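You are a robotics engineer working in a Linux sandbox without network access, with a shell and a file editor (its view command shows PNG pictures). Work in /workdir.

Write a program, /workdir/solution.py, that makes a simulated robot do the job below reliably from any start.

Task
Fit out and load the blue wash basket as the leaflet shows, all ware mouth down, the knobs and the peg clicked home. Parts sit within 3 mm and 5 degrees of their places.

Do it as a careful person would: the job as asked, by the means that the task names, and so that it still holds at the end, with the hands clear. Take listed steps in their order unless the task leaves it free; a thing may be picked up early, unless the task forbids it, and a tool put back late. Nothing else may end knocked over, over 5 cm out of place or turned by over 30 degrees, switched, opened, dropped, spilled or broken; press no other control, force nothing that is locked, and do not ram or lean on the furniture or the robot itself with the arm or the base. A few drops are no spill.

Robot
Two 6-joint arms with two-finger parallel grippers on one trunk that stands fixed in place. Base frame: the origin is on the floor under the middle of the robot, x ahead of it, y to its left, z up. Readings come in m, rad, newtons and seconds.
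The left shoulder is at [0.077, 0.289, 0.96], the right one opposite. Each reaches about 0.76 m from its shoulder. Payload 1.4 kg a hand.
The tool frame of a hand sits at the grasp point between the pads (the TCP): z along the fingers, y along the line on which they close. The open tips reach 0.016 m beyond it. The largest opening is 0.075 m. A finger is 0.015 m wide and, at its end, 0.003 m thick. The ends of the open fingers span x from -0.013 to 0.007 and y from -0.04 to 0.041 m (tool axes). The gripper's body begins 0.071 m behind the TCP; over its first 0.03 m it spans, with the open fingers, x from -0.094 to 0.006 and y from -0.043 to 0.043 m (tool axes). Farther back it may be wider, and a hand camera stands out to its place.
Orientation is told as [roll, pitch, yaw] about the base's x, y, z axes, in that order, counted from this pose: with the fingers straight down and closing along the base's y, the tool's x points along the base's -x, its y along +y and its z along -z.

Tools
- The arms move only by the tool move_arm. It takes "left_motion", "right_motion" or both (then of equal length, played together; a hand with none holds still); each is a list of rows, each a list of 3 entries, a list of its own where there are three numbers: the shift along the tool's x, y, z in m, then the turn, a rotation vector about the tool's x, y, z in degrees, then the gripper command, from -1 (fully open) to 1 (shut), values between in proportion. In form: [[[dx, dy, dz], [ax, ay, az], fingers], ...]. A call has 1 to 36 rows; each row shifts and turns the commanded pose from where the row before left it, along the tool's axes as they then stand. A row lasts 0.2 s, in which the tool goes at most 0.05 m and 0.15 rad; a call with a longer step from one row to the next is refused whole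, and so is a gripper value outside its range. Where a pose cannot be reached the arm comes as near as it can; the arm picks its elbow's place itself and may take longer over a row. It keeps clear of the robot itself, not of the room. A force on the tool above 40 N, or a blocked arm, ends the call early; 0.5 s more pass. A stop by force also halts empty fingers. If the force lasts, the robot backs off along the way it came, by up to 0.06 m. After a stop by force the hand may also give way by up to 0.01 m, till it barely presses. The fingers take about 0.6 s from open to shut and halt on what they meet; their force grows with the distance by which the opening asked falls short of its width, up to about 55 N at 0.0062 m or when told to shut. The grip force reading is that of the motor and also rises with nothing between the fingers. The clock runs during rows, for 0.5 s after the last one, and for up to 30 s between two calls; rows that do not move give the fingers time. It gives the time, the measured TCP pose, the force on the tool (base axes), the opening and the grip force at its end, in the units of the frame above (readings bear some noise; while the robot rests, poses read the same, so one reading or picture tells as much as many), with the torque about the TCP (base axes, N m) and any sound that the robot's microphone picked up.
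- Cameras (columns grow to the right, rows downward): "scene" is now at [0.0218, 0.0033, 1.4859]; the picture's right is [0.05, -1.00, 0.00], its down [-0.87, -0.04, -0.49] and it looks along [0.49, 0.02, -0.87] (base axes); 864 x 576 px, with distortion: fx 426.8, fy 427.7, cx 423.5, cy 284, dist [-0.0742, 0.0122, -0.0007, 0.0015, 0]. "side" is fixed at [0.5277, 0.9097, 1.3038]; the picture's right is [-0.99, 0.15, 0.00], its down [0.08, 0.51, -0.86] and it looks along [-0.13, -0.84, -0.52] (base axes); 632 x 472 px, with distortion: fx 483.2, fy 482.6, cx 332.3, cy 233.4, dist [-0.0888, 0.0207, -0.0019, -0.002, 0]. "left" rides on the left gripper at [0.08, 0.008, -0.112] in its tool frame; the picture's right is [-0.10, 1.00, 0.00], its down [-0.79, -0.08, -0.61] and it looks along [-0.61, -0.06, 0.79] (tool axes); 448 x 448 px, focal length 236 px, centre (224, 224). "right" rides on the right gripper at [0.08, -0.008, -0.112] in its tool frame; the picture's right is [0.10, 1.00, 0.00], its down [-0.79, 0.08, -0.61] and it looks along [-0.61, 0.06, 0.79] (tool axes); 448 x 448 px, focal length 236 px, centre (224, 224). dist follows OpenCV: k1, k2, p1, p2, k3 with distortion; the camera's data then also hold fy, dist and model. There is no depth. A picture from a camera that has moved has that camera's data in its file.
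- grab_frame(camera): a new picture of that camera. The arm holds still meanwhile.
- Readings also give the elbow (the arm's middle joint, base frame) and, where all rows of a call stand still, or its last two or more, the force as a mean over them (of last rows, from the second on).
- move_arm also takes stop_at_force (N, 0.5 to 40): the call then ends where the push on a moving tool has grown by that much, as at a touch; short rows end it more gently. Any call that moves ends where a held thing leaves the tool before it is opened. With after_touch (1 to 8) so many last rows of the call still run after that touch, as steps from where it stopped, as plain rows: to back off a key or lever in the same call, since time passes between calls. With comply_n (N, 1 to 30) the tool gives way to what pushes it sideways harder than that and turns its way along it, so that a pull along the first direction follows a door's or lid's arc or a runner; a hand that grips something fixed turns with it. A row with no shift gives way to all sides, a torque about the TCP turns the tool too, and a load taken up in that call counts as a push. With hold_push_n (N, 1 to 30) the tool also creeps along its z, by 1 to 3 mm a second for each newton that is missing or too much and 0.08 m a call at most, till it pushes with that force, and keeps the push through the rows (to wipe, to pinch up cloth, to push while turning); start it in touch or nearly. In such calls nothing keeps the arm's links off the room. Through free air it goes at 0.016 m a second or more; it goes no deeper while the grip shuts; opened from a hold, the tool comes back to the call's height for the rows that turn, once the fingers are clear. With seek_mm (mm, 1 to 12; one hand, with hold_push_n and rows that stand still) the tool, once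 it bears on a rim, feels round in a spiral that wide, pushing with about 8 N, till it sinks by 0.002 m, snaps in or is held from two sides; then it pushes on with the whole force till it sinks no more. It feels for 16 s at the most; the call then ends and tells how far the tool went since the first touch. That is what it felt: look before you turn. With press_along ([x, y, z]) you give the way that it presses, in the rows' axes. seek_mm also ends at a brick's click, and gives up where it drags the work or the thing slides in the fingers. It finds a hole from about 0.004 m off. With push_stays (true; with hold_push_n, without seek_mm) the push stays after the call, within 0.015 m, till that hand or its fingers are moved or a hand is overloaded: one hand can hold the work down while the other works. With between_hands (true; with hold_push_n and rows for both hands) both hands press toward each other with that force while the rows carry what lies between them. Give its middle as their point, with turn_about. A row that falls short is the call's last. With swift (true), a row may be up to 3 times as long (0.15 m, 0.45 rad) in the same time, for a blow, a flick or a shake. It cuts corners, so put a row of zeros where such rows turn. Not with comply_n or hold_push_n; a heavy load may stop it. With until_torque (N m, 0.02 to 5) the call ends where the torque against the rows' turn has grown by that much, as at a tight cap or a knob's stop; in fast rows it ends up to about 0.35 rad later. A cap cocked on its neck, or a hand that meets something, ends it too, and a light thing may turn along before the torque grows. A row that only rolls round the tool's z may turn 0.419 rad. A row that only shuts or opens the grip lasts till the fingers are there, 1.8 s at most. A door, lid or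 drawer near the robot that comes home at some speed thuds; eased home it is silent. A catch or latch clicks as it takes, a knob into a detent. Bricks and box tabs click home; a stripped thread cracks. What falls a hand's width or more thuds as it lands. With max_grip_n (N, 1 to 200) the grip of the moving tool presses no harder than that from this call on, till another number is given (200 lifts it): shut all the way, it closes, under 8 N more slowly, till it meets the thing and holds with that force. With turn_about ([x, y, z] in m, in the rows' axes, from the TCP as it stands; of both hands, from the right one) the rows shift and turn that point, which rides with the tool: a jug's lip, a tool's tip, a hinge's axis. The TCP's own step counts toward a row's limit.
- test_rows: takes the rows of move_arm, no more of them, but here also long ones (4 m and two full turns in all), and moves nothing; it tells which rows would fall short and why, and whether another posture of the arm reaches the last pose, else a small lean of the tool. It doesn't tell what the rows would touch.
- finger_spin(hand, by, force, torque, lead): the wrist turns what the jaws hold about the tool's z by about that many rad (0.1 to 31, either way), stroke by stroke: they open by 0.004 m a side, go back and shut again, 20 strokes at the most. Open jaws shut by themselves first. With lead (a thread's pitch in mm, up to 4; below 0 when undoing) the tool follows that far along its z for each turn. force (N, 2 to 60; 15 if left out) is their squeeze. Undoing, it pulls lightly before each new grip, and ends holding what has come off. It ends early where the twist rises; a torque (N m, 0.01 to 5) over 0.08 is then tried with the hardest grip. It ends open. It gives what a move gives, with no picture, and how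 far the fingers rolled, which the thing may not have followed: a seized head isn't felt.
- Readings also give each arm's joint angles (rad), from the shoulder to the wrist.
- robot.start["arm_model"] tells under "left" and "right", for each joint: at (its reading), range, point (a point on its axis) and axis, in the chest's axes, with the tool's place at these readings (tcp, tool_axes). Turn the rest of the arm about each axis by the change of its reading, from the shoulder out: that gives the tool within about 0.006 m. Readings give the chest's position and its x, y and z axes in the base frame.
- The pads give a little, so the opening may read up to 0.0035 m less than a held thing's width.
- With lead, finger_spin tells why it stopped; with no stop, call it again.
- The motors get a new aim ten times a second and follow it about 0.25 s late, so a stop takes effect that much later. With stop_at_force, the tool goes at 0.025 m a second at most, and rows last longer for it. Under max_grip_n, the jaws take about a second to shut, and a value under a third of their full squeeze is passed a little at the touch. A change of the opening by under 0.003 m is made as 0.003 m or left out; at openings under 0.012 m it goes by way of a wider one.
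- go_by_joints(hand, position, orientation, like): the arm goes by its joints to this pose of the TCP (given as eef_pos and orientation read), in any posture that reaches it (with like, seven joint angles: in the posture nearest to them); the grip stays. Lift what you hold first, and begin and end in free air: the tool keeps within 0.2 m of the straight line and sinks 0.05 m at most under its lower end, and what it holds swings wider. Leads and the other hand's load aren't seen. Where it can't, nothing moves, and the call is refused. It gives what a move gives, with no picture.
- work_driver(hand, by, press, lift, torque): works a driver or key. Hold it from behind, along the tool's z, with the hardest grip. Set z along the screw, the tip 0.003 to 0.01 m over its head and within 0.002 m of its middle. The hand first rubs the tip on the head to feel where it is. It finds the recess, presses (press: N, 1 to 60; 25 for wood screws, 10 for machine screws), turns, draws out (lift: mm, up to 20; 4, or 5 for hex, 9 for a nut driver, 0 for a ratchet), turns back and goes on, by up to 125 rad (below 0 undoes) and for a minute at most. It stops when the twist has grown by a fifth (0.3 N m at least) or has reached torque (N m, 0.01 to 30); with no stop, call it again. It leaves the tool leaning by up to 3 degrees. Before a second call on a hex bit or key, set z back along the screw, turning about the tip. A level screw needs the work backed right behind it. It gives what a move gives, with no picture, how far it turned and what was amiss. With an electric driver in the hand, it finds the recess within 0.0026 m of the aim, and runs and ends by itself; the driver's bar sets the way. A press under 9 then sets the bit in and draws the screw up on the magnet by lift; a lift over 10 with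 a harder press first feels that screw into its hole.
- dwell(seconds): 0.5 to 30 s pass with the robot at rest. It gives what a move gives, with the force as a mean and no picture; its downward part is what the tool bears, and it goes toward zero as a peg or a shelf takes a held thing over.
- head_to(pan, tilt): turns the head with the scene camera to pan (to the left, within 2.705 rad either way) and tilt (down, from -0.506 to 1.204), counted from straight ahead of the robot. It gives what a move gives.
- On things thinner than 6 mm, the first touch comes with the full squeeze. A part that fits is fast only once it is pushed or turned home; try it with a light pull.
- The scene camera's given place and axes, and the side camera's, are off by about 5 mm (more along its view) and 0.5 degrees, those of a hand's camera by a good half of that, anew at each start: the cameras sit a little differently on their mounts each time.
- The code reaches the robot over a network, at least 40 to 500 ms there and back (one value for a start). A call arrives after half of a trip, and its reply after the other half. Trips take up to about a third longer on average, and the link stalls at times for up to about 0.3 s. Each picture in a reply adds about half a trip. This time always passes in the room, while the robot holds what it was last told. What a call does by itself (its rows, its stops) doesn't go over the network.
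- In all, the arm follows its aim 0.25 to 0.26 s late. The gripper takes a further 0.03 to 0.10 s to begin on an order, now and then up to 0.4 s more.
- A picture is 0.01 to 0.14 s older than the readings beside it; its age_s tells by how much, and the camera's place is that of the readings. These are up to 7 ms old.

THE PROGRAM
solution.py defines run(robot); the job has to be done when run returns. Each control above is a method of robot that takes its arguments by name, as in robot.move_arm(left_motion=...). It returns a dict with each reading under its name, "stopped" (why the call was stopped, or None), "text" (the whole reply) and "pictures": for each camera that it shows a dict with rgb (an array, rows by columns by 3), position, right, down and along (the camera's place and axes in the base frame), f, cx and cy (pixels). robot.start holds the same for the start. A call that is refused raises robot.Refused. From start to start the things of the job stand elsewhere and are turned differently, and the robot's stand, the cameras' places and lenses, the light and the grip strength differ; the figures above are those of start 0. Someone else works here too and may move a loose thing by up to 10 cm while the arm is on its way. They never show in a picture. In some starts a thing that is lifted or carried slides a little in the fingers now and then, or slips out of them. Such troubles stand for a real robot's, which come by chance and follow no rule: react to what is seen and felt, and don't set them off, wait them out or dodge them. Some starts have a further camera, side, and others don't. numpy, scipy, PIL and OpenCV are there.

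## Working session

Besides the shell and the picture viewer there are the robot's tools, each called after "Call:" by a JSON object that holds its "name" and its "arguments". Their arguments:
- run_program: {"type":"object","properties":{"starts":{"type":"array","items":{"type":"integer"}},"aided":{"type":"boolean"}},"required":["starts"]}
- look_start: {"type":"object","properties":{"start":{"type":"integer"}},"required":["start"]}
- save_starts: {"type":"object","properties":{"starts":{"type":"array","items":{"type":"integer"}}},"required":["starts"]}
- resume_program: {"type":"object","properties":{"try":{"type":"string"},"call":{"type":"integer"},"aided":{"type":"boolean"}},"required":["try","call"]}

Start 0 reads:
clock: 0.0
left_eef_pos: [0.3194, 0.1021, 0.9734]
left_orientation: [0.007, -0.007, -0.002]
left_wrist_force: [0.1, 0.1, -0.3]
left_ft_torque: [0.02, 0.0, 0.03]
left_grip_width: 0.075
left_finger_force: 0.1
left_joint angles: [0.583, 0.346, 0.0, 1.443, 1.351, 1.58, 0.581]
left_elbow: [0.1511, 0.2399, 1.2081]
right_eef_pos: [0.2481, -0.4818, 0.9981]
right_orientation: [-0.011, -0.004, -0.003]
right_wrist_force: [1.1, 0.2, 0.8]
right_ft_torque: [-0.01, 0.0, 0.0]
right_grip_width: 0.075
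right_finger_force: 0.0
right_joint angles: [-0.661, 0.079, 0.0, 1.672, 1.381, 1.576, -0.658]
right_elbow: [0.092, -0.3249, 1.223]
chest position: [0.0001, -0.0, 0.96]
chest axes: [[1.0, 0.0, 0.0], [0.0, 1.0, 0.0], [0.0, 0.0, 1.0]]
head pan, tilt: [0.049, 1.056]
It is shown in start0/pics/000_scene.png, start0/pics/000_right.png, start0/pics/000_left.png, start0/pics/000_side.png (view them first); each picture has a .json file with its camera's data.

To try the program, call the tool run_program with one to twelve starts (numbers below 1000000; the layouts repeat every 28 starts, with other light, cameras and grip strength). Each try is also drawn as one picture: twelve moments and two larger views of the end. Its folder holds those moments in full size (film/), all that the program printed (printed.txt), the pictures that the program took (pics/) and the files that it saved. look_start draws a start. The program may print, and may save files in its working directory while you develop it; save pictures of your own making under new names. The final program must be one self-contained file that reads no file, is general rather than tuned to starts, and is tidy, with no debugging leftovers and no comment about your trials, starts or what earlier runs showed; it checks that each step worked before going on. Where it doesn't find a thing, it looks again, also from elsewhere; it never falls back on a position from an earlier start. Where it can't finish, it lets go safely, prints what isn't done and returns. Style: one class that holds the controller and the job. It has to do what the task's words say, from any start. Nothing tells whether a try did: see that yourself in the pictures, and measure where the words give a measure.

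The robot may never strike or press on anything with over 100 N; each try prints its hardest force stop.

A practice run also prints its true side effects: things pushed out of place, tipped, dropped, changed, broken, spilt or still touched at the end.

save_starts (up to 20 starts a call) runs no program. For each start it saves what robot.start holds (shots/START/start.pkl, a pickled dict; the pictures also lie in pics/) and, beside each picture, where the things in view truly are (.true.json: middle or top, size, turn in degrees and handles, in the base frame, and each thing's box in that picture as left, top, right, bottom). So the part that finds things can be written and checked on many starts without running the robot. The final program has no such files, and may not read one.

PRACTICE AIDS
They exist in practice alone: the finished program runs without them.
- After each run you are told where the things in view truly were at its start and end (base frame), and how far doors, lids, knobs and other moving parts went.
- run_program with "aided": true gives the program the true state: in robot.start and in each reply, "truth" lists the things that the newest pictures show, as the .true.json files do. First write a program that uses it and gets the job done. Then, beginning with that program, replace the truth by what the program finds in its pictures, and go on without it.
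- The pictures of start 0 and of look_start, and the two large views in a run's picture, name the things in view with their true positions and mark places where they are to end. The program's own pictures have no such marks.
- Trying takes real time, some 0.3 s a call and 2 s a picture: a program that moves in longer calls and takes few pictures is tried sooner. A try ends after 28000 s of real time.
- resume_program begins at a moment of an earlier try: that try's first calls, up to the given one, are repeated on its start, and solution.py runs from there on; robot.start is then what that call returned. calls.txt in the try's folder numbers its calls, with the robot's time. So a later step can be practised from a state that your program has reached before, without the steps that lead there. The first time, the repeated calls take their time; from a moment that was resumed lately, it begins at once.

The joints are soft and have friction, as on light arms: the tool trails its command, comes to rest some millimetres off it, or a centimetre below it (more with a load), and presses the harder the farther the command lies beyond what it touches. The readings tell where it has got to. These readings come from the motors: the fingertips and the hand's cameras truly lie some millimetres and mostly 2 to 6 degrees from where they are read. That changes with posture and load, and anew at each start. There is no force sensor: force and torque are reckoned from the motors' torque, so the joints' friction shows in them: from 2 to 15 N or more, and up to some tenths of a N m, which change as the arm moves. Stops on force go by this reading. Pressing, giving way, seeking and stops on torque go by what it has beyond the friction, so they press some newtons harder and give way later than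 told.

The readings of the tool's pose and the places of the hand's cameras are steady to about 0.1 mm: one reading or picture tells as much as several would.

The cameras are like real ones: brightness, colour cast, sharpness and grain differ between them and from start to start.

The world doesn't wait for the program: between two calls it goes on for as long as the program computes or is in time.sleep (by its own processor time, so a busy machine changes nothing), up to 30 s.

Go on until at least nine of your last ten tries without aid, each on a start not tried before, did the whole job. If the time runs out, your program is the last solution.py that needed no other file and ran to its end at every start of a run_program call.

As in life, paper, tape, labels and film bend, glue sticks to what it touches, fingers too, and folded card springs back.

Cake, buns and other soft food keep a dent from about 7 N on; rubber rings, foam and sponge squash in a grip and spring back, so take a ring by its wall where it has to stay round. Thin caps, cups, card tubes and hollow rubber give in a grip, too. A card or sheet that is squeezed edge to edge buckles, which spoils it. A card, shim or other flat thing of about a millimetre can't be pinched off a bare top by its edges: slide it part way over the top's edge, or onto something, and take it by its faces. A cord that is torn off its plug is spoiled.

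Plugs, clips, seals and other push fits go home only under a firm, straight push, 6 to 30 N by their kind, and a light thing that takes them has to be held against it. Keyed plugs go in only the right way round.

```bash
cd /workdir; ls -laR . | head -50; for f in start0/pics/*.json; do echo $f; cat $f; echo; done; nproc; free -g; python3 -V; pip list 2>/dev/null
```

```text
.:
total 16
drwxr-xr-x  4 agent agent 4096 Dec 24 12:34 .
drwxr-xr-x 22 root  root  4096 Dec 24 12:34 ..
drwxr-xr-x  2 agent agent 4096 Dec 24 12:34 pics
drwxr-xr-x  3 agent agent 4096 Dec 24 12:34 start0

./pics:
total 8
drwxr-xr-x 2 agent agent 4096 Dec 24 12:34 .
drwxr-xr-x 4 agent agent 4096 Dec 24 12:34 ..

./start0:
total 12
drwxr-xr-x 3 agent agent 4096 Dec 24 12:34 .
drwxr-xr-x 4 agent agent 4096 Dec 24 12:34 ..
drwxr-xr-x 2 agent agent 4096 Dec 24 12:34 pics

./start0/pics:
total 1764
drwxr-xr-x 2 agent agent   4096 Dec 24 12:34 .
drwxr-xr-x 3 agent agent   4096 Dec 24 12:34 ..
-rw-r--r-- 1 agent agent    198 Jan  1  1970 000_left.json
-rw-r--r-- 1 agent agent 294610 Jan  1  1970 000_left.png
-rw-r--r-- 1 agent agent    198 Jan  1  1970 000_right.json
-rw-r--r-- 1 agent agent 303685 Jan  1  1970 000_right.png
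-rw-r--r-- 1 agent agent    276 Jan  1  1970 000_scene.json
-rw-r--r-- 1 agent agent 673092 Jan  1  1970 000_scene.png
-rw-r--r-- 1 agent agent    274 Jan  1  1970 000_side.json
-rw-r--r-- 1 agent agent 502725 Jan  1  1970 000_side.png
start0/pics/000_left.json
{"position": [0.2379, 0.1094, 1.0857], "right": [0.0985, 0.9951, 0.0079], "down": [0.7827, -0.0823, 0.6169], "along": [0.6146, -0.0545, -0.787], "f": 236.3, "cx": 224.0, "cy": 224.0, "age_s": 0.031}
start0/pics/000_right.json
{"position": [0.1684, -0.4884, 1.1088], "right": [-0.0947, 0.9954, -0.0105], "down": [0.7844, 0.0812, 0.6148], "along": [0.6128, 0.05, -0.7886], "f": 236.3, "cx": 224.0, "cy": 224.0, "age_s": 0.023}
start0/pics/000_scene.json
{"position": [0.0218, 0.0033, 1.4859], "right": [0.0488, -0.9988, 0.0], "down": [-0.8693, -0.0425, -0.4925], "along": [0.4919, 0.024, -0.8703], "f": 426.8, "cx": 423.5, "cy": 284.0, "fy": 427.7, "dist": [-0.0742, 0.0122, -0.0007, 0.0015, 0], "model": "radial", "age_s": 0.019}
start0/pics/000_side.json
{"position": [0.5277, 0.9097, 1.3038], "right": [-0.988, 0.1542, 0.0], "down": [0.08, 0.5123, -0.8551], "along": [-0.1319, -0.8448, -0.5185], "f": 483.2, "cx": 332.3, "cy": 233.4, "fy": 482.6, "dist": [-0.0888, 0.0207, -0.0019, -0.002, 0], "model": "radial", "age_s": 0.084}
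2
               total        used        free      shared  buff/cache   available
Mem:               3           0           3           0           0           3
Swap:              0           0           0
Python 3.13.15
```

View /workdir/start0/pics/000_scene.png

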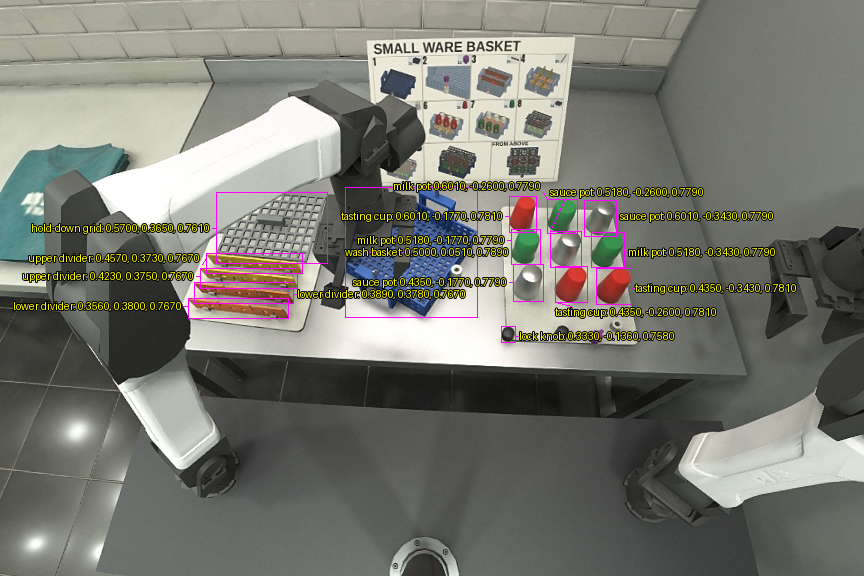

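View /workdir/start0/pics/000_right.png

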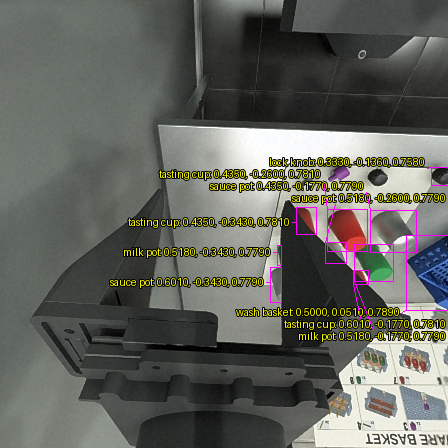

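View /workdir/start0/pics/000_left.png

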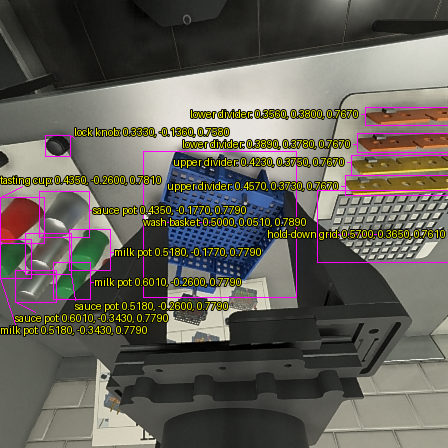

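View /workdir/start0/pics/000_side.png

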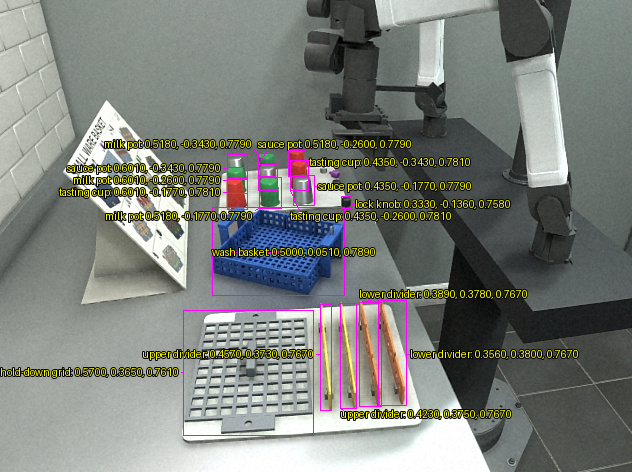

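Call:
{"name": "save_starts", "arguments": {"starts": [0,1,2,3,4,5,6,7,8,9,10,11,12,13,14,15,16,17,18,19]}}

```text
shots/0: start.pkl, pics/000_scene.true.json, pics/000_right.true.json, pics/000_left.true.json, pics/000_side.true.json
shots/1: start.pkl, pics/000_scene.true.json, pics/000_right.true.json, pics/000_left.true.json, pics/000_side.true.json
shots/2: start.pkl, pics/000_scene.true.json, pics/000_right.true.json, pics/000_left.true.json, pics/000_side.true.json
shots/3: start.pkl, pics/000_scene.true.json, pics/000_right.true.json, pics/000_left.true.json, pics/000_side.true.json
shots/4: start.pkl, pics/000_scene.true.json, pics/000_right.true.json, pics/000_left.true.json, pics/000_side.true.json
shots/5: start.pkl, pics/000_scene.true.json, pics/000_right.true.json, pics/000_left.true.json, pics/000_side.true.json
shots/6: start.pkl, pics/000_scene.true.json, pics/000_right.true.json, pics/000_left.true.json, pics/000_side.true.json
shots/7: start.pkl, pics/000_scene.true.json, pics/000_right.true.json, pics/000_left.true.json, pics/000_side.true.json
shots/8: start.pkl, pics/000_scene.true.json, pics/000_right.true.json, pics/000_left.true.json, pics/000_side.true.json
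shots/9: start.pkl, pics/000_scene.true.json, pics/000_right.true.json, pics/000_left.true.json, pics/000_side.true.json
shots/10: start.pkl, pics/000_scene.true.json, pics/000_right.true.json, pics/000_left.true.json, pics/000_side.true.json
shots/11: start.pkl, pics/000_scene.true.json, pics/000_right.true.json, pics/000_left.true.json, pics/000_side.true.json
shots/12: start.pkl, pics/000_scene.true.json, pics/000_right.true.json, pics/000_left.true.json, pics/000_side.true.json
shots/13: start.pkl, pics/000_scene.true.json, pics/000_right.true.json, pics/000_left.true.json, pics/000_side.true.json
shots/14: start.pkl, pics/000_scene.true.json, pics/000_right.true.json, pics/000_left.true.json, pics/000_side.true.json
shots/15: start.pkl, pics/000_scene.true.json, pics/000_right.true.json, pics/000_left.true.json, pics/000_side.true.json
shots/16: start.pkl, pics/000_scene.true.json, pics/000_right.true.json, pics/000_left.true.json, pics/000_side.true.json
shots/17: start.pkl, pics/000_scene.true.json, pics/000_right.true.json, pics/000_left.true.json, pics/000_side.true.json
shots/18: start.pkl, pics/000_scene.true.json, pics/000_right.true.json, pics/000_left.true.json, pics/000_side.true.json
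shots/19: start.pkl, pics/000_scene.true.json, pics/000_right.true.json, pics/000_left.true.json, pics/000_side.true.json
```

```bash
cd /workdir; ls -R shots | head -40; python3 -c "
import numpy, scipy, cv2, PIL; print(numpy.__version__, scipy.__version__, cv2.__version__, PIL.__version__)"; python3 -c "import matplotlib; print(matplotlib.__version__)"; python3 -c "import numba"; which gcc g++ cc
```

```text
shots:
0
1
10
11
12
13
14
15
16
17
18
19
2
3
4
5
6
7
8
9

shots/0:
pics
start.pkl

shots/0/pics:
000_left.json
000_left.png
000_left.true.json
000_right.json
000_right.png
000_right.true.json
000_scene.json
000_scene.png
000_scene.true.json
000_side.json
000_side.png
000_side.true.json

2.3.5 1.16.1 4.12.0 12.3.0Traceback (most recent call last):
  File "<string>", line 1, in <module>
    import matplotlib; print(matplotlib.__version__)
    ^^^^^^^^^^^^^^^^^
ModuleNotFoundError: No module named 'matplotlib'
Traceback (most recent call last):
  File "<string>", line 1, in <module>
    import numba
ModuleNotFoundError: No module named 'numba'
which: no gcc in (/usr/local/sbin:/usr/local/bin:/usr/sbin:/usr/bin:/sbin:/bin)
which: no g++ in (/usr/local/sbin:/usr/local/bin:/usr/sbin:/usr/bin:/sbin:/bin)
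which: no cc in (/usr/local/sbin:/usr/local/bin:/usr/sbin:/usr/bin:/sbin:/bin)
```

```bash
cd /workdir; for c in scene side left right; do cat shots/0/pics/000_$c.true.json; echo; echo; done; python3 -c "
import pickle
d=pickle.load(open('shots/0/start.pkl','rb'))
for k,v in d.items():
    if k=='pictures':
        for c,p in v.items(): print(c,{a:(b if a!='rgb' else b.shape) for a,b in p.items()})
    else: print(k,v)
"
```

```text
{"time_s": 0.0, "things": [{"name": "wash basket", "centre": [0.5, 0.051, 0.789], "size": [0.243, 0.223, 0.099], "yaw": -29.0, "tilt": 0, "foot_top_z": [0.74, 0.839], "box": [345, 187, 477, 317]}, {"name": "lower divider", "centre": [0.356, 0.38, 0.767], "size": [0.194, 0.003, 0.038], "yaw": -94.0, "tilt": 0, "foot_top_z": [0.748, 0.786], "box": [188, 298, 288, 318]}, {"name": "upper divider", "centre": [0.423, 0.375, 0.767], "size": [0.194, 0.003, 0.038], "yaw": -94.0, "tilt": 0, "foot_top_z": [0.748, 0.786], "box": [200, 268, 297, 288]}, {"name": "lower divider", "centre": [0.389, 0.378, 0.767], "size": [0.194, 0.003, 0.038], "yaw": -94.0, "tilt": 0, "foot_top_z": [0.748, 0.786], "box": [194, 282, 293, 303]}, {"name": "upper divider", "centre": [0.457, 0.373, 0.767], "size": [0.194, 0.003, 0.038], "yaw": -94.0, "tilt": 0, "foot_top_z": [0.748, 0.786], "box": [206, 253, 302, 273]}, {"name": "sauce pot", "centre": [0.518, -0.26, 0.779], "size": [0.053, 0.05, 0.062], "yaw": -90.0, "tilt": 180, "foot_top_z": [0.748, 0.81], "box": [550, 231, 581, 267]}, {"name": "sauce pot", "centre": [0.435, -0.177, 0.779], "size": [0.053, 0.05, 0.062], "yaw": -90.0, "tilt": 180, "foot_top_z": [0.748, 0.81], "box": [513, 264, 543, 301]}, {"name": "sauce pot", "centre": [0.601, -0.343, 0.779], "size": [0.053, 0.05, 0.062], "yaw": -90.0, "tilt": 180, "foot_top_z":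 [0.748, 0.81], "box": [584, 200, 616, 236]}, {"name": "tasting cup", "centre": [0.435, -0.343, 0.781], "size": [0.051, 0.048, 0.066], "yaw": -90.0, "tilt": 180, "foot_top_z": [0.748, 0.814], "box": [596, 268, 631, 304]}, {"name": "tasting cup", "centre": [0.601, -0.177, 0.781], "size": [0.051, 0.048, 0.066], "yaw": -90.0, "tilt": 180, "foot_top_z": [0.748, 0.814], "box": [509, 196, 536, 232]}, {"name": "tasting cup", "centre": [0.435, -0.26, 0.781], "size": [0.051, 0.048, 0.066], "yaw": -90.0, "tilt": 180, "foot_top_z": [0.748, 0.814], "box": [555, 266, 587, 302]}, {"name": "milk pot", "centre": [0.518, -0.343, 0.779], "size": [0.05, 0.048, 0.061], "yaw": -90.0, "tilt": 180, "foot_top_z": [0.748, 0.809], "box": [591, 232, 624, 267]}, {"name": "milk pot", "centre": [0.518, -0.177, 0.779], "size": [0.05, 0.048, 0.061], "yaw": -90.0, "tilt": 180, "foot_top_z": [0.748, 0.809], "box": [511, 229, 540, 264]}, {"name": "milk pot", "centre": [0.601, -0.26, 0.779], "size": [0.05, 0.048, 0.061], "yaw": -90.0, "tilt": 180, "foot_top_z": [0.748, 0.809], "box": [547, 199, 577, 233]}, {"name": "hold-down grid", "centre": [0.57, 0.365, 0.761], "size": [0.245, 0.176, 0.026], "yaw": -94.0, "tilt": 0, "foot_top_z": [0.748, 0.774], "box": [216, 192, 327, 263]}, {"name": "lock knob", "centre": [0.333, -0.136, 0.758], "size": [0.024, 0.023, 0.02], "yaw": 167.0, "tilt": 0, "foot_top_z": [0.748, 0.768], "box": [501, 326, 515, 342]}]}

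{"time_s": 0.0, "things": [{"name": "wash basket", "centre": [0.5, 0.051, 0.789], "size": [0.243, 0.223, 0.099], "yaw": -29.0, "tilt": 0, "foot_top_z": [0.74, 0.839], "box": [212, 207, 344, 295]}, {"name": "lower divider", "centre": [0.356, 0.38, 0.767], "size": [0.194, 0.003, 0.038], "yaw": -94.0, "tilt": 0, "foot_top_z": [0.748, 0.786], "box": [378, 300, 406, 405]}, {"name": "upper divider", "centre": [0.423, 0.375, 0.767], "size": [0.194, 0.003, 0.038], "yaw": -94.0, "tilt": 0, "foot_top_z": [0.748, 0.786], "box": [340, 303, 356, 408]}, {"name": "lower divider", "centre": [0.389, 0.378, 0.767], "size": [0.194, 0.003, 0.038], "yaw": -94.0, "tilt": 0, "foot_top_z": [0.748, 0.786], "box": [359, 302, 381, 406]}, {"name": "upper divider", "centre": [0.457, 0.373, 0.767], "size": [0.194, 0.003, 0.038], "yaw": -94.0, "tilt": 0, "foot_top_z": [0.748, 0.786], "box": [320, 304, 331, 410]}, {"name": "sauce pot", "centre": [0.518, -0.26, 0.779], "size": [0.053, 0.05, 0.062], "yaw": -90.0, "tilt": 180, "foot_top_z": [0.748, 0.81], "box": [258, 164, 277, 190]}, {"name": "sauce pot", "centre": [0.435, -0.177, 0.779], "size": [0.053, 0.05, 0.062], "yaw": -90.0, "tilt": 180, "foot_top_z": [0.748, 0.81], "box": [293, 175, 314, 205]}, {"name": "sauce pot", "centre": [0.601, -0.343, 0.779], "size": [0.053, 0.05, 0.062], "yaw": -90.0, "tilt": 180, "foot_top_z": [0.748, 0.81], "box": [227, 154, 247, 179]}, {"name": "tasting cup", "centre": [0.435, -0.343, 0.781], "size": [0.051, 0.048, 0.066], "yaw": -90.0, "tilt": 180, "foot_top_z": [0.748, 0.814], "box": [288, 150, 305, 176]}, {"name": "tasting cup", "centre": [0.601, -0.177, 0.781], "size": [0.051, 0.048, 0.066], "yaw": -90.0, "tilt": 180, "foot_top_z": [0.748, 0.814], "box": [227, 178, 247, 209]}, {"name": "tasting cup", "centre": [0.435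, -0.26, 0.781], "size": [0.051, 0.048, 0.066], "yaw": -90.0, "tilt": 180, "foot_top_z": [0.748, 0.814], "box": [290, 160, 308, 190]}, {"name": "milk pot", "centre": [0.518, -0.343, 0.779], "size": [0.05, 0.048, 0.061], "yaw": -90.0, "tilt": 180, "foot_top_z": [0.748, 0.809], "box": [258, 153, 275, 176]}, {"name": "milk pot", "centre": [0.518, -0.177, 0.779], "size": [0.05, 0.048, 0.061], "yaw": -90.0, "tilt": 180, "foot_top_z": [0.748, 0.809], "box": [259, 177, 281, 208]}, {"name": "milk pot", "centre": [0.601, -0.26, 0.779], "size": [0.05, 0.048, 0.061], "yaw": -90.0, "tilt": 180, "foot_top_z": [0.748, 0.809], "box": [227, 167, 247, 193]}, {"name": "hold-down grid", "centre": [0.57, 0.365, 0.761], "size": [0.245, 0.176, 0.026], "yaw": -94.0, "tilt": 0, "foot_top_z": [0.748, 0.774], "box": [183, 310, 313, 435]}, {"name": "lock knob", "centre": [0.333, -0.136, 0.758], "size": [0.024, 0.023, 0.02], "yaw": 167.0, "tilt": 0, "foot_top_z": [0.748, 0.768], "box": [341, 196, 351, 208]}]}

{"time_s": 0.0, "things": [{"name": "wash basket", "centre": [0.5, 0.051, 0.789], "size": [0.243, 0.223, 0.099], "yaw": -29.0, "tilt": 0, "foot_top_z": [0.74, 0.839], "box": [143, 151, 296, 297]}, {"name": "lower divider", "centre": [0.356, 0.38, 0.767], "size": [0.194, 0.003, 0.038], "yaw": -94.0, "tilt": 0, "foot_top_z": [0.748, 0.786], "box": [365, 107, 448, 125]}, {"name": "upper divider", "centre": [0.423, 0.375, 0.767], "size": [0.194, 0.003, 0.038], "yaw": -94.0, "tilt": 0, "foot_top_z": [0.748, 0.786], "box": [351, 155, 448, 175]}, {"name": "lower divider", "centre": [0.389, 0.378, 0.767], "size": [0.194, 0.003, 0.038], "yaw": -94.0, "tilt": 0, "foot_top_z": [0.748, 0.786], "box": [357, 133, 448, 152]}, {"name": "upper divider", "centre": [0.457, 0.373, 0.767], "size": [0.194, 0.003,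 0.038], "yaw": -94.0, "tilt": 0, "foot_top_z": [0.748, 0.786], "box": [345, 175, 448, 195]}, {"name": "sauce pot", "centre": [0.518, -0.26, 0.779], "size": [0.053, 0.05, 0.062], "yaw": -90.0, "tilt": 180, "foot_top_z": [0.748, 0.81], "box": [25, 233, 71, 274]}, {"name": "sauce pot", "centre": [0.435, -0.177, 0.779], "size": [0.053, 0.05, 0.062], "yaw": -90.0, "tilt": 180, "foot_top_z": [0.748, 0.81], "box": [39, 191, 89, 237]}, {"name": "sauce pot", "centre": [0.601, -0.343, 0.779], "size": [0.053, 0.05, 0.062], "yaw": -90.0, "tilt": 180, "foot_top_z": [0.748, 0.81], "box": [15, 270, 56, 302]}, {"name": "tasting cup", "centre": [0.435, -0.343, 0.781], "size": [0.051, 0.048, 0.066], "yaw": -90.0, "tilt": 180, "foot_top_z": [0.748, 0.814]}, {"name": "tasting cup", "centre": [0.601, -0.177, 0.781], "size": [0.051, 0.048, 0.066], "yaw": -90.0, "tilt": 180, "foot_top_z": [0.748, 0.814]}, {"name": "tasting cup", "centre": [0.435, -0.26, 0.781], "size": [0.051, 0.048, 0.066], "yaw": -90.0, "tilt": 180, "foot_top_z": [0.748, 0.814], "box": [0, 197, 44, 243]}, {"name": "milk pot", "centre": [0.518, -0.343, 0.779], "size": [0.05, 0.048, 0.061], "yaw": -90.0, "tilt": 180, "foot_top_z": [0.748, 0.809], "box": [0, 239, 31, 278]}, {"name": "milk pot", "centre": [0.518, -0.177, 0.779], "size": [0.05, 0.048, 0.061], "yaw": -90.0, "tilt": 180, "foot_top_z": [0.748, 0.809], "box": [69, 229, 110, 270]}, {"name": "milk pot", "centre": [0.601, -0.26, 0.779], "size": [0.05, 0.048, 0.061], "yaw": -90.0, "tilt": 180, "foot_top_z": [0.748, 0.809], "box": [53, 262, 90, 299]}, {"name": "hold-down grid", "centre": [0.57, 0.365, 0.761], "size": [0.245, 0.176, 0.026], "yaw": -94.0, "tilt": 0, "foot_top_z": [0.748, 0.774], "box": [317, 190, 448, 262]}, {"name": "lock knob", "centre": [0.333, -0.136,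 0.758], "size": [0.024, 0.023, 0.02], "yaw": 167.0, "tilt": 0, "foot_top_z": [0.748, 0.768], "box": [45, 135, 70, 156]}]}

{"time_s": 0.0, "things": [{"name": "wash basket", "centre": [0.5, 0.051, 0.789], "size": [0.243, 0.223, 0.099], "yaw": -29.0, "tilt": 0, "foot_top_z": [0.74, 0.839], "box": [406, 235, 448, 310]}, {"name": "lower divider", "centre": [0.356, 0.38, 0.767], "size": [0.194, 0.003, 0.038], "yaw": -94.0, "tilt": 0, "foot_top_z": [0.748, 0.786]}, {"name": "upper divider", "centre": [0.423, 0.375, 0.767], "size": [0.194, 0.003, 0.038], "yaw": -94.0, "tilt": 0, "foot_top_z": [0.748, 0.786]}, {"name": "lower divider", "centre": [0.389, 0.378, 0.767], "size": [0.194, 0.003, 0.038], "yaw": -94.0, "tilt": 0, "foot_top_z": [0.748, 0.786]}, {"name": "upper divider", "centre": [0.457, 0.373, 0.767], "size": [0.194, 0.003, 0.038], "yaw": -94.0, "tilt": 0, "foot_top_z": [0.748, 0.786]}, {"name": "sauce pot", "centre": [0.518, -0.26, 0.779], "size": [0.053, 0.05, 0.062], "yaw": -90.0, "tilt": 180, "foot_top_z": [0.748, 0.81], "box": [325, 242, 346, 263]}, {"name": "sauce pot", "centre": [0.435, -0.177, 0.779], "size": [0.053, 0.05, 0.062], "yaw": -90.0, "tilt": 180, "foot_top_z": [0.748, 0.81], "box": [370, 210, 416, 252]}, {"name": "sauce pot", "centre": [0.601, -0.343, 0.779], "size": [0.053, 0.05, 0.062], "yaw": -90.0, "tilt": 180, "foot_top_z": [0.748, 0.81], "box": [270, 267, 281, 302]}, {"name": "tasting cup", "centre": [0.435, -0.343, 0.781], "size": [0.051, 0.048, 0.066], "yaw": -90.0, "tilt": 180, "foot_top_z": [0.748, 0.814], "box": [296, 207, 316, 234]}, {"name": "tasting cup", "centre": [0.601, -0.177, 0.781], "size": [0.051, 0.048, 0.066], "yaw": -90.0, "tilt": 180, "foot_top_z": [0.748, 0.814], "box": [353, 270, 368, 284]}, {"name": "tasting cup", "centre":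 [0.435, -0.26, 0.781], "size": [0.051, 0.048, 0.066], "yaw": -90.0, "tilt": 180, "foot_top_z": [0.748, 0.814], "box": [327, 209, 367, 251]}, {"name": "milk pot", "centre": [0.518, -0.343, 0.779], "size": [0.05, 0.048, 0.061], "yaw": -90.0, "tilt": 180, "foot_top_z": [0.748, 0.809], "box": [277, 245, 281, 265]}, {"name": "milk pot", "centre": [0.518, -0.177, 0.779], "size": [0.05, 0.048, 0.061], "yaw": -90.0, "tilt": 180, "foot_top_z": [0.748, 0.809], "box": [354, 244, 393, 281]}, {"name": "milk pot", "centre": [0.601, -0.26, 0.779], "size": [0.05, 0.048, 0.061], "yaw": -90.0, "tilt": 180, "foot_top_z": [0.748, 0.809]}, {"name": "hold-down grid", "centre": [0.57, 0.365, 0.761], "size": [0.245, 0.176, 0.026], "yaw": -94.0, "tilt": 0, "foot_top_z": [0.748, 0.774]}, {"name": "lock knob", "centre": [0.333, -0.136, 0.758], "size": [0.024, 0.023, 0.02], "yaw": 167.0, "tilt": 0, "foot_top_z": [0.748, 0.768], "box": [431, 167, 448, 185]}]}

stopped None
text clock: 0.0
left_eef_pos: [0.3194, 0.1021, 0.9734]
left_orientation: [0.007, -0.007, -0.002]
left_wrist_force: [0.1, 0.1, -0.3]
left_ft_torque: [0.02, 0.0, 0.03]
left_grip_width: 0.075
left_finger_force: 0.1
left_joint angles: [0.583, 0.346, 0.0, 1.443, 1.351, 1.58, 0.581]
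left_elbow: [0.1511, 0.2399, 1.2081]
right_eef_pos: [0.2481, -0.4818, 0.9981]
right_orientation: [-0.011, -0.004, -0.003]
right_wrist_force: [1.1, 0.2, 0.8]
right_ft_torque: [-0.01, 0.0, 0.0]
right_grip_width: 0.075
right_finger_force: 0.0
right_joint angles: [-0.661, 0.079, 0.0, 1.672, 1.381, 1.576, -0.658]
right_elbow: [0.092, -0.3249, 1.223]
chest position: [0.0001, -0.0, 0.96]
chest axes: [[1.0, 0.0, 0.0], [0.0, 1.0, 0.0], [0.0, 0.0, 1.0]]
head pan, tilt: [0.049, 1.056]
clock 0.0
left_eef_pos [0.3194, 0.1021, 0.9734]
left_orientation [0.007, -0.007, -0.002]
left_wrist_force [0.1, 0.1, -0.3]
left_ft_torque [0.02, 0.0, 0.03]
left_grip_width 0.075
left_finger_force 0.1
left_joint angles [0.583, 0.346, 0.0, 1.443, 1.351, 1.58, 0.581]
left_elbow [0.1511, 0.2399, 1.2081]
right_eef_pos [0.2481, -0.4818, 0.9981]
right_orientation [-0.011, -0.004, -0.003]
right_wrist_force [1.1, 0.2, 0.8]
right_ft_torque [-0.01, 0.0, 0.0]
right_grip_width 0.075
right_finger_force 0.0
right_joint angles [-0.661, 0.079, 0.0, 1.672, 1.381, 1.576, -0.658]
right_elbow [0.092, -0.3249, 1.223]
chest position [0.0001, -0.0, 0.96]
chest axes [[1.0, 0.0, 0.0], [0.0, 1.0, 0.0], [0.0, 0.0, 1.0]]
head pan, tilt [0.049, 1.056]
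scene {'position': array([0.0218, 0.0033, 1.4859]), 'right': array([ 0.0488, -0.9988,  0.    ]), 'down': array([-0.8693, -0.0425, -0.4925]), 'along': array([ 0.4919,  0.024 , -0.8703]), 'f': 426.8, 'cx': 423.5, 'cy': 284.0, 'fy': 427.7, 'dist': array([-0.0742,  0.0122, -0.0007,  0.0015,  0.    ]), 'model': 'radial', 'age_s': 0.019, 'rgb': (576, 864, 3)}
right {'position': array([ 0.1684, -0.4884,  1.1088]), 'right': array([-0.0947,  0.9954, -0.0105]), 'down': array([0.7844, 0.0812, 0.6148]), 'along': array([ 0.6128,  0.05  , -0.7886]), 'f': 236.3, 'cx': 224.0, 'cy': 224.0, 'age_s': 0.023, 'rgb': (448, 448, 3)}
left {'position': array([0.2379, 0.1094, 1.0857]), 'right': array([0.0985, 0.9951, 0.0079]), 'down': array([ 0.7827, -0.0823,  0.6169]), 'along': array([ 0.6146, -0.0545, -0.787 ]), 'f': 236.3, 'cx': 224.0, 'cy': 224.0, 'age_s': 0.031, 'rgb': (448, 448, 3)}
side {'position': array([0.5277, 0.9097, 1.3038]), 'right': array([-0.988 ,  0.1542,  0.    ]), 'down': array([ 0.08  ,  0.5123, -0.8551]), 'along': array([-0.1319, -0.8448, -0.5185]), 'f': 483.2, 'cx': 332.3, 'cy': 233.4, 'fy': 482.6, 'dist': array([-0.0888,  0.0207, -0.0019, -0.002 ,  0.    ]), 'model': 'radial', 'age_s': 0.084, 'rgb': (472, 632, 3)}
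arm_model {'left': {'at': [0.58242, 0.3461, 0.0, 1.44269, 1.35106, 1.57987, 0.5805], 'range': [[-2.58309, 3.01942], [-1.53589, 2.05949], [0.0, 0.0], [0.03491, 3.05433], [-1.53589, 1.53589], [0.03491, 3.10669], [-2.05949, 2.05949]], 'point': [[0.06, 0.3, -0.0409], [0.0767, 0.289, 0.0], [0.0767, 0.289, 0.0], [0.1515, 0.2397, 0.2483], [0.3621, 0.101, 0.254], [0.3952, 0.0792, 0.18], [0.3624, 0.1012, 0.1447]], 'axis': [[0.0, 0.0, -1.0], [0.55, 0.8351, 0.0], [0.0, 0.0, 0.0], [0.55, 0.8351, 0.0], [0.55, 0.8351, 0.0], [0.8351, -0.55, 0.0019], [-0.0065, -0.0065, 1.0]], 'slides': [False, False, False, False, False, False, False], 'tcp': [0.3193, 0.1021, 0.0134], 'tool_axes': [[-1.0, 0.0019, -0.0065], [0.0018, 1.0, 0.0065], [0.0065, 0.0065, -1.0]]}, 'right': {'at': [-0.66148, 0.07854, 0.0, 1.6722, 1.38108, 1.57673, -0.65816], 'range': [[-2.58309, 3.01942], [-1.53589, 2.05949], [0.0, 0.0], [0.03491, 3.05433], [-1.53589, 1.53589], [0.03491, 3.10669], [-2.05949, 2.05949]], 'point': [[0.06, -0.3, -0.0409], [0.0758, -0.3123, 0.0], [0.0758, -0.3123, 0.0], [0.0921, -0.325, 0.2632], [0.2908, -0.4797, 0.2784], [0.3225, -0.5044, 0.2048], [0.2915, -0.4805, 0.1691]], 'axis': [[0.0, 0.0, 1.0], [0.6144, 0.789, 0.0], [0.0, 0.0, 0.0], [0.6144, 0.789, 0.0], [0.6144, 0.789, 0.0], [-0.789, 0.6143, -0.0097], [0.004, -0.0107, -0.9999]], 'slides': [False, False, False, False, False, False, False], 'tcp': [0.248, -0.4818, 0.0379], 'tool_axes': [[-1.0, 0.0034, -0.004], [0.0035, 0.9999, -0.0107], [0.004, -0.0107, -0.9999]]}}
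```

```bash
cd /workdir; mkdir -p v; python3 -c "
from PIL import Image
for k in range(2):
    M=Image.new('RGB',(864*2,576*2))
    for i in range(4):
        M.paste(Image.open(f'shots/{k*4+i}/pics/000_scene.png'),((i%2)*864,(i//2)*576))
    M.save(f'v/m{k}.png')
im=Image.open('shots/0/pics/000_scene.png').crop((355,30,585,190)); im.resize((230*6,160*6),Image.LANCZOS).save('v/leaf0.png')
"
```

```text
(no output)
```

View /workdir/v/m0.png

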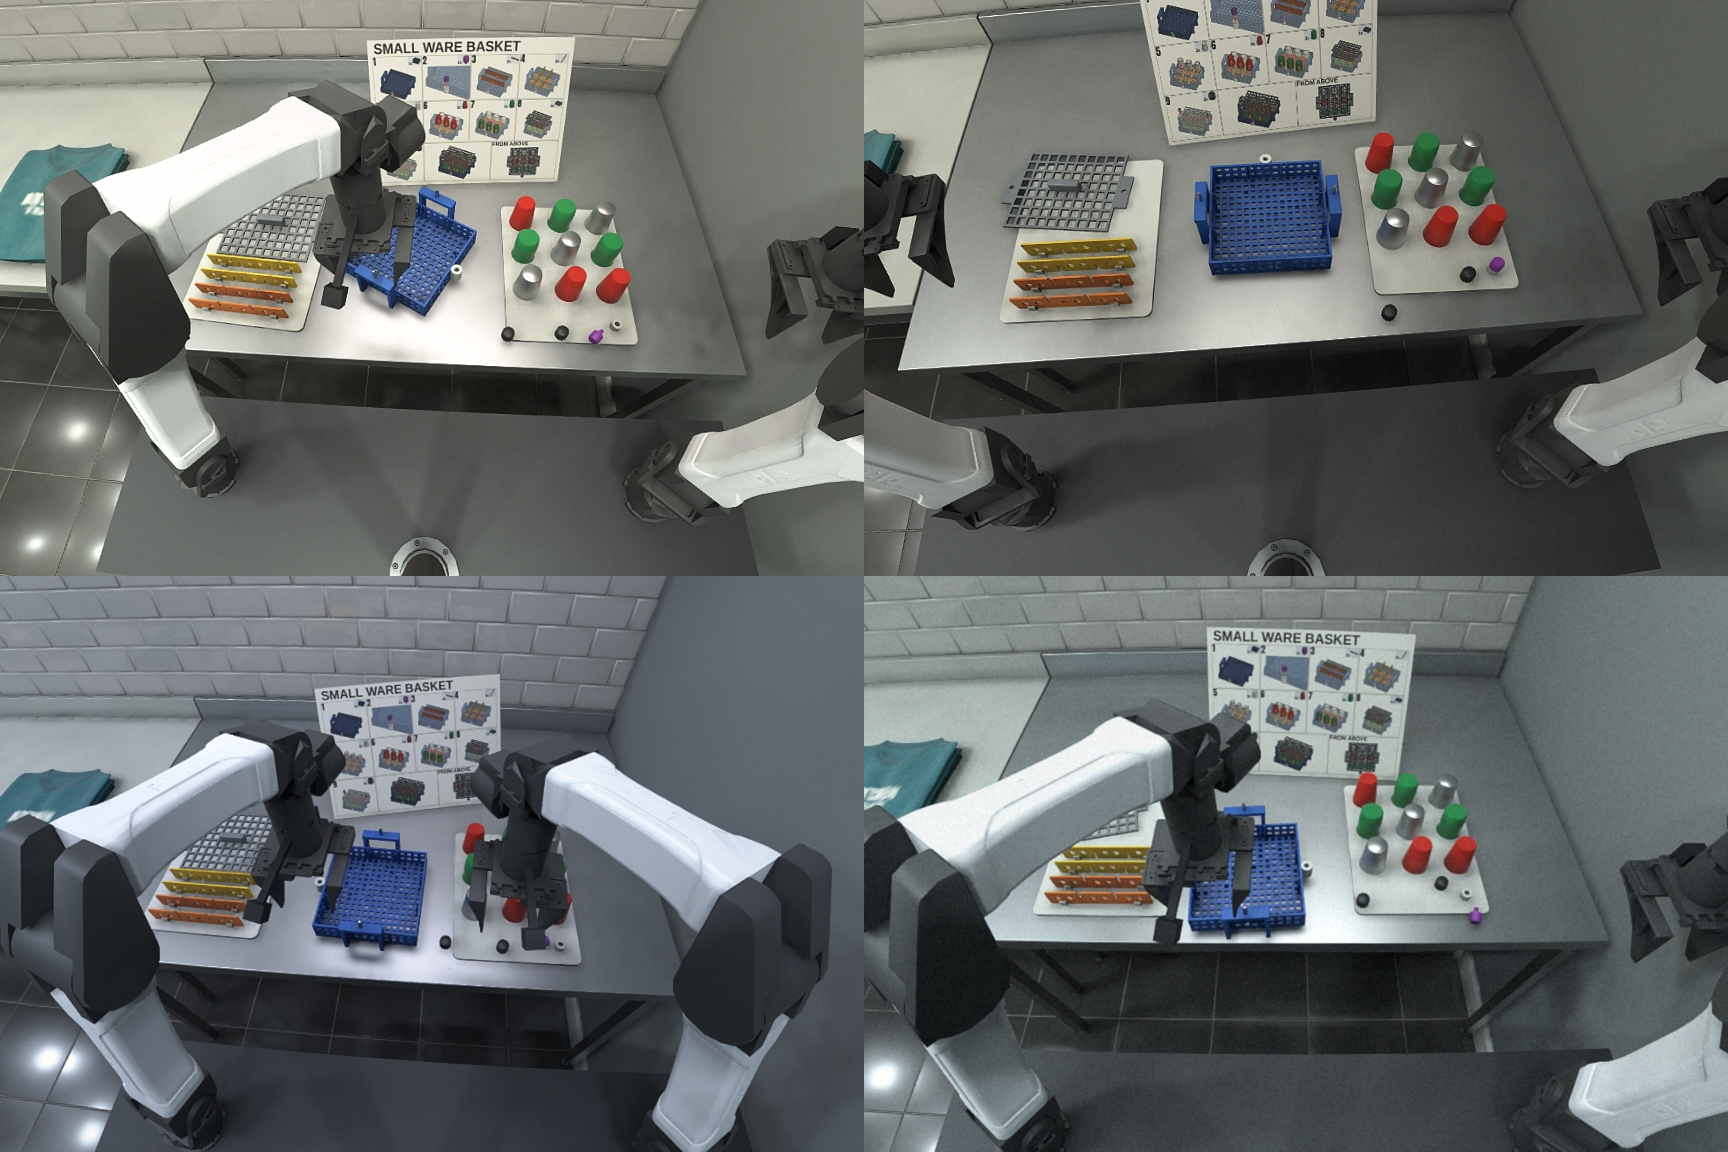

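View /workdir/v/leaf0.png

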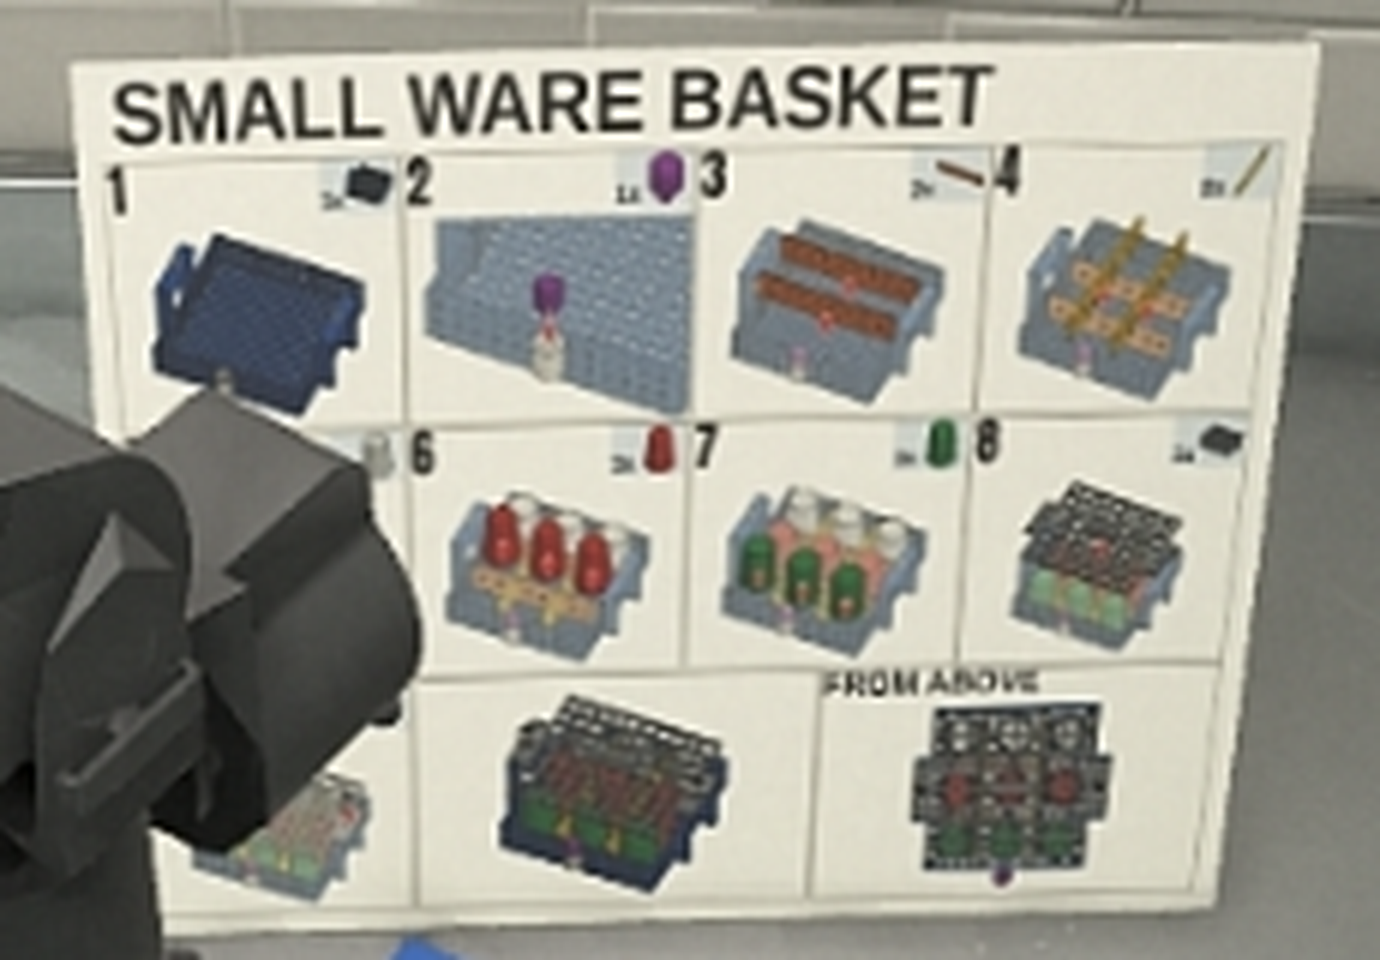

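Call:
{"name": "save_starts", "arguments": {"starts": [20,21,22,23,24,25,26,27,28,29,30,31]}}

```text
shots/20: start.pkl, pics/000_scene.true.json, pics/000_right.true.json, pics/000_left.true.json, pics/000_side.true.json
shots/21: start.pkl, pics/000_scene.true.json, pics/000_right.true.json, pics/000_left.true.json, pics/000_side.true.json
shots/22: start.pkl, pics/000_scene.true.json, pics/000_right.true.json, pics/000_left.true.json, pics/000_side.true.json
shots/23: start.pkl, pics/000_scene.true.json, pics/000_right.true.json, pics/000_left.true.json, pics/000_side.true.json
shots/24: start.pkl, pics/000_scene.true.json, pics/000_right.true.json, pics/000_left.true.json, pics/000_side.true.json
shots/25: start.pkl, pics/000_scene.true.json, pics/000_right.true.json, pics/000_left.true.json, pics/000_side.true.json
shots/26: start.pkl, pics/000_scene.true.json, pics/000_right.true.json, pics/000_left.true.json, pics/000_side.true.json
shots/27: start.pkl, pics/000_scene.true.json, pics/000_right.true.json, pics/000_left.true.json, pics/000_side.true.json
shots/28: start.pkl, pics/000_scene.true.json, pics/000_right.true.json, pics/000_left.true.json, pics/000_side.true.json
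shots/29: start.pkl, pics/000_scene.true.json, pics/000_right.true.json, pics/000_left.true.json, pics/000_side.true.json
shots/30: start.pkl, pics/000_scene.true.json, pics/000_right.true.json, pics/000_left.true.json, pics/000_side.true.json
shots/31: start.pkl, pics/000_scene.true.json, pics/000_right.true.json, pics/000_left.true.json, pics/000_side.true.json
```

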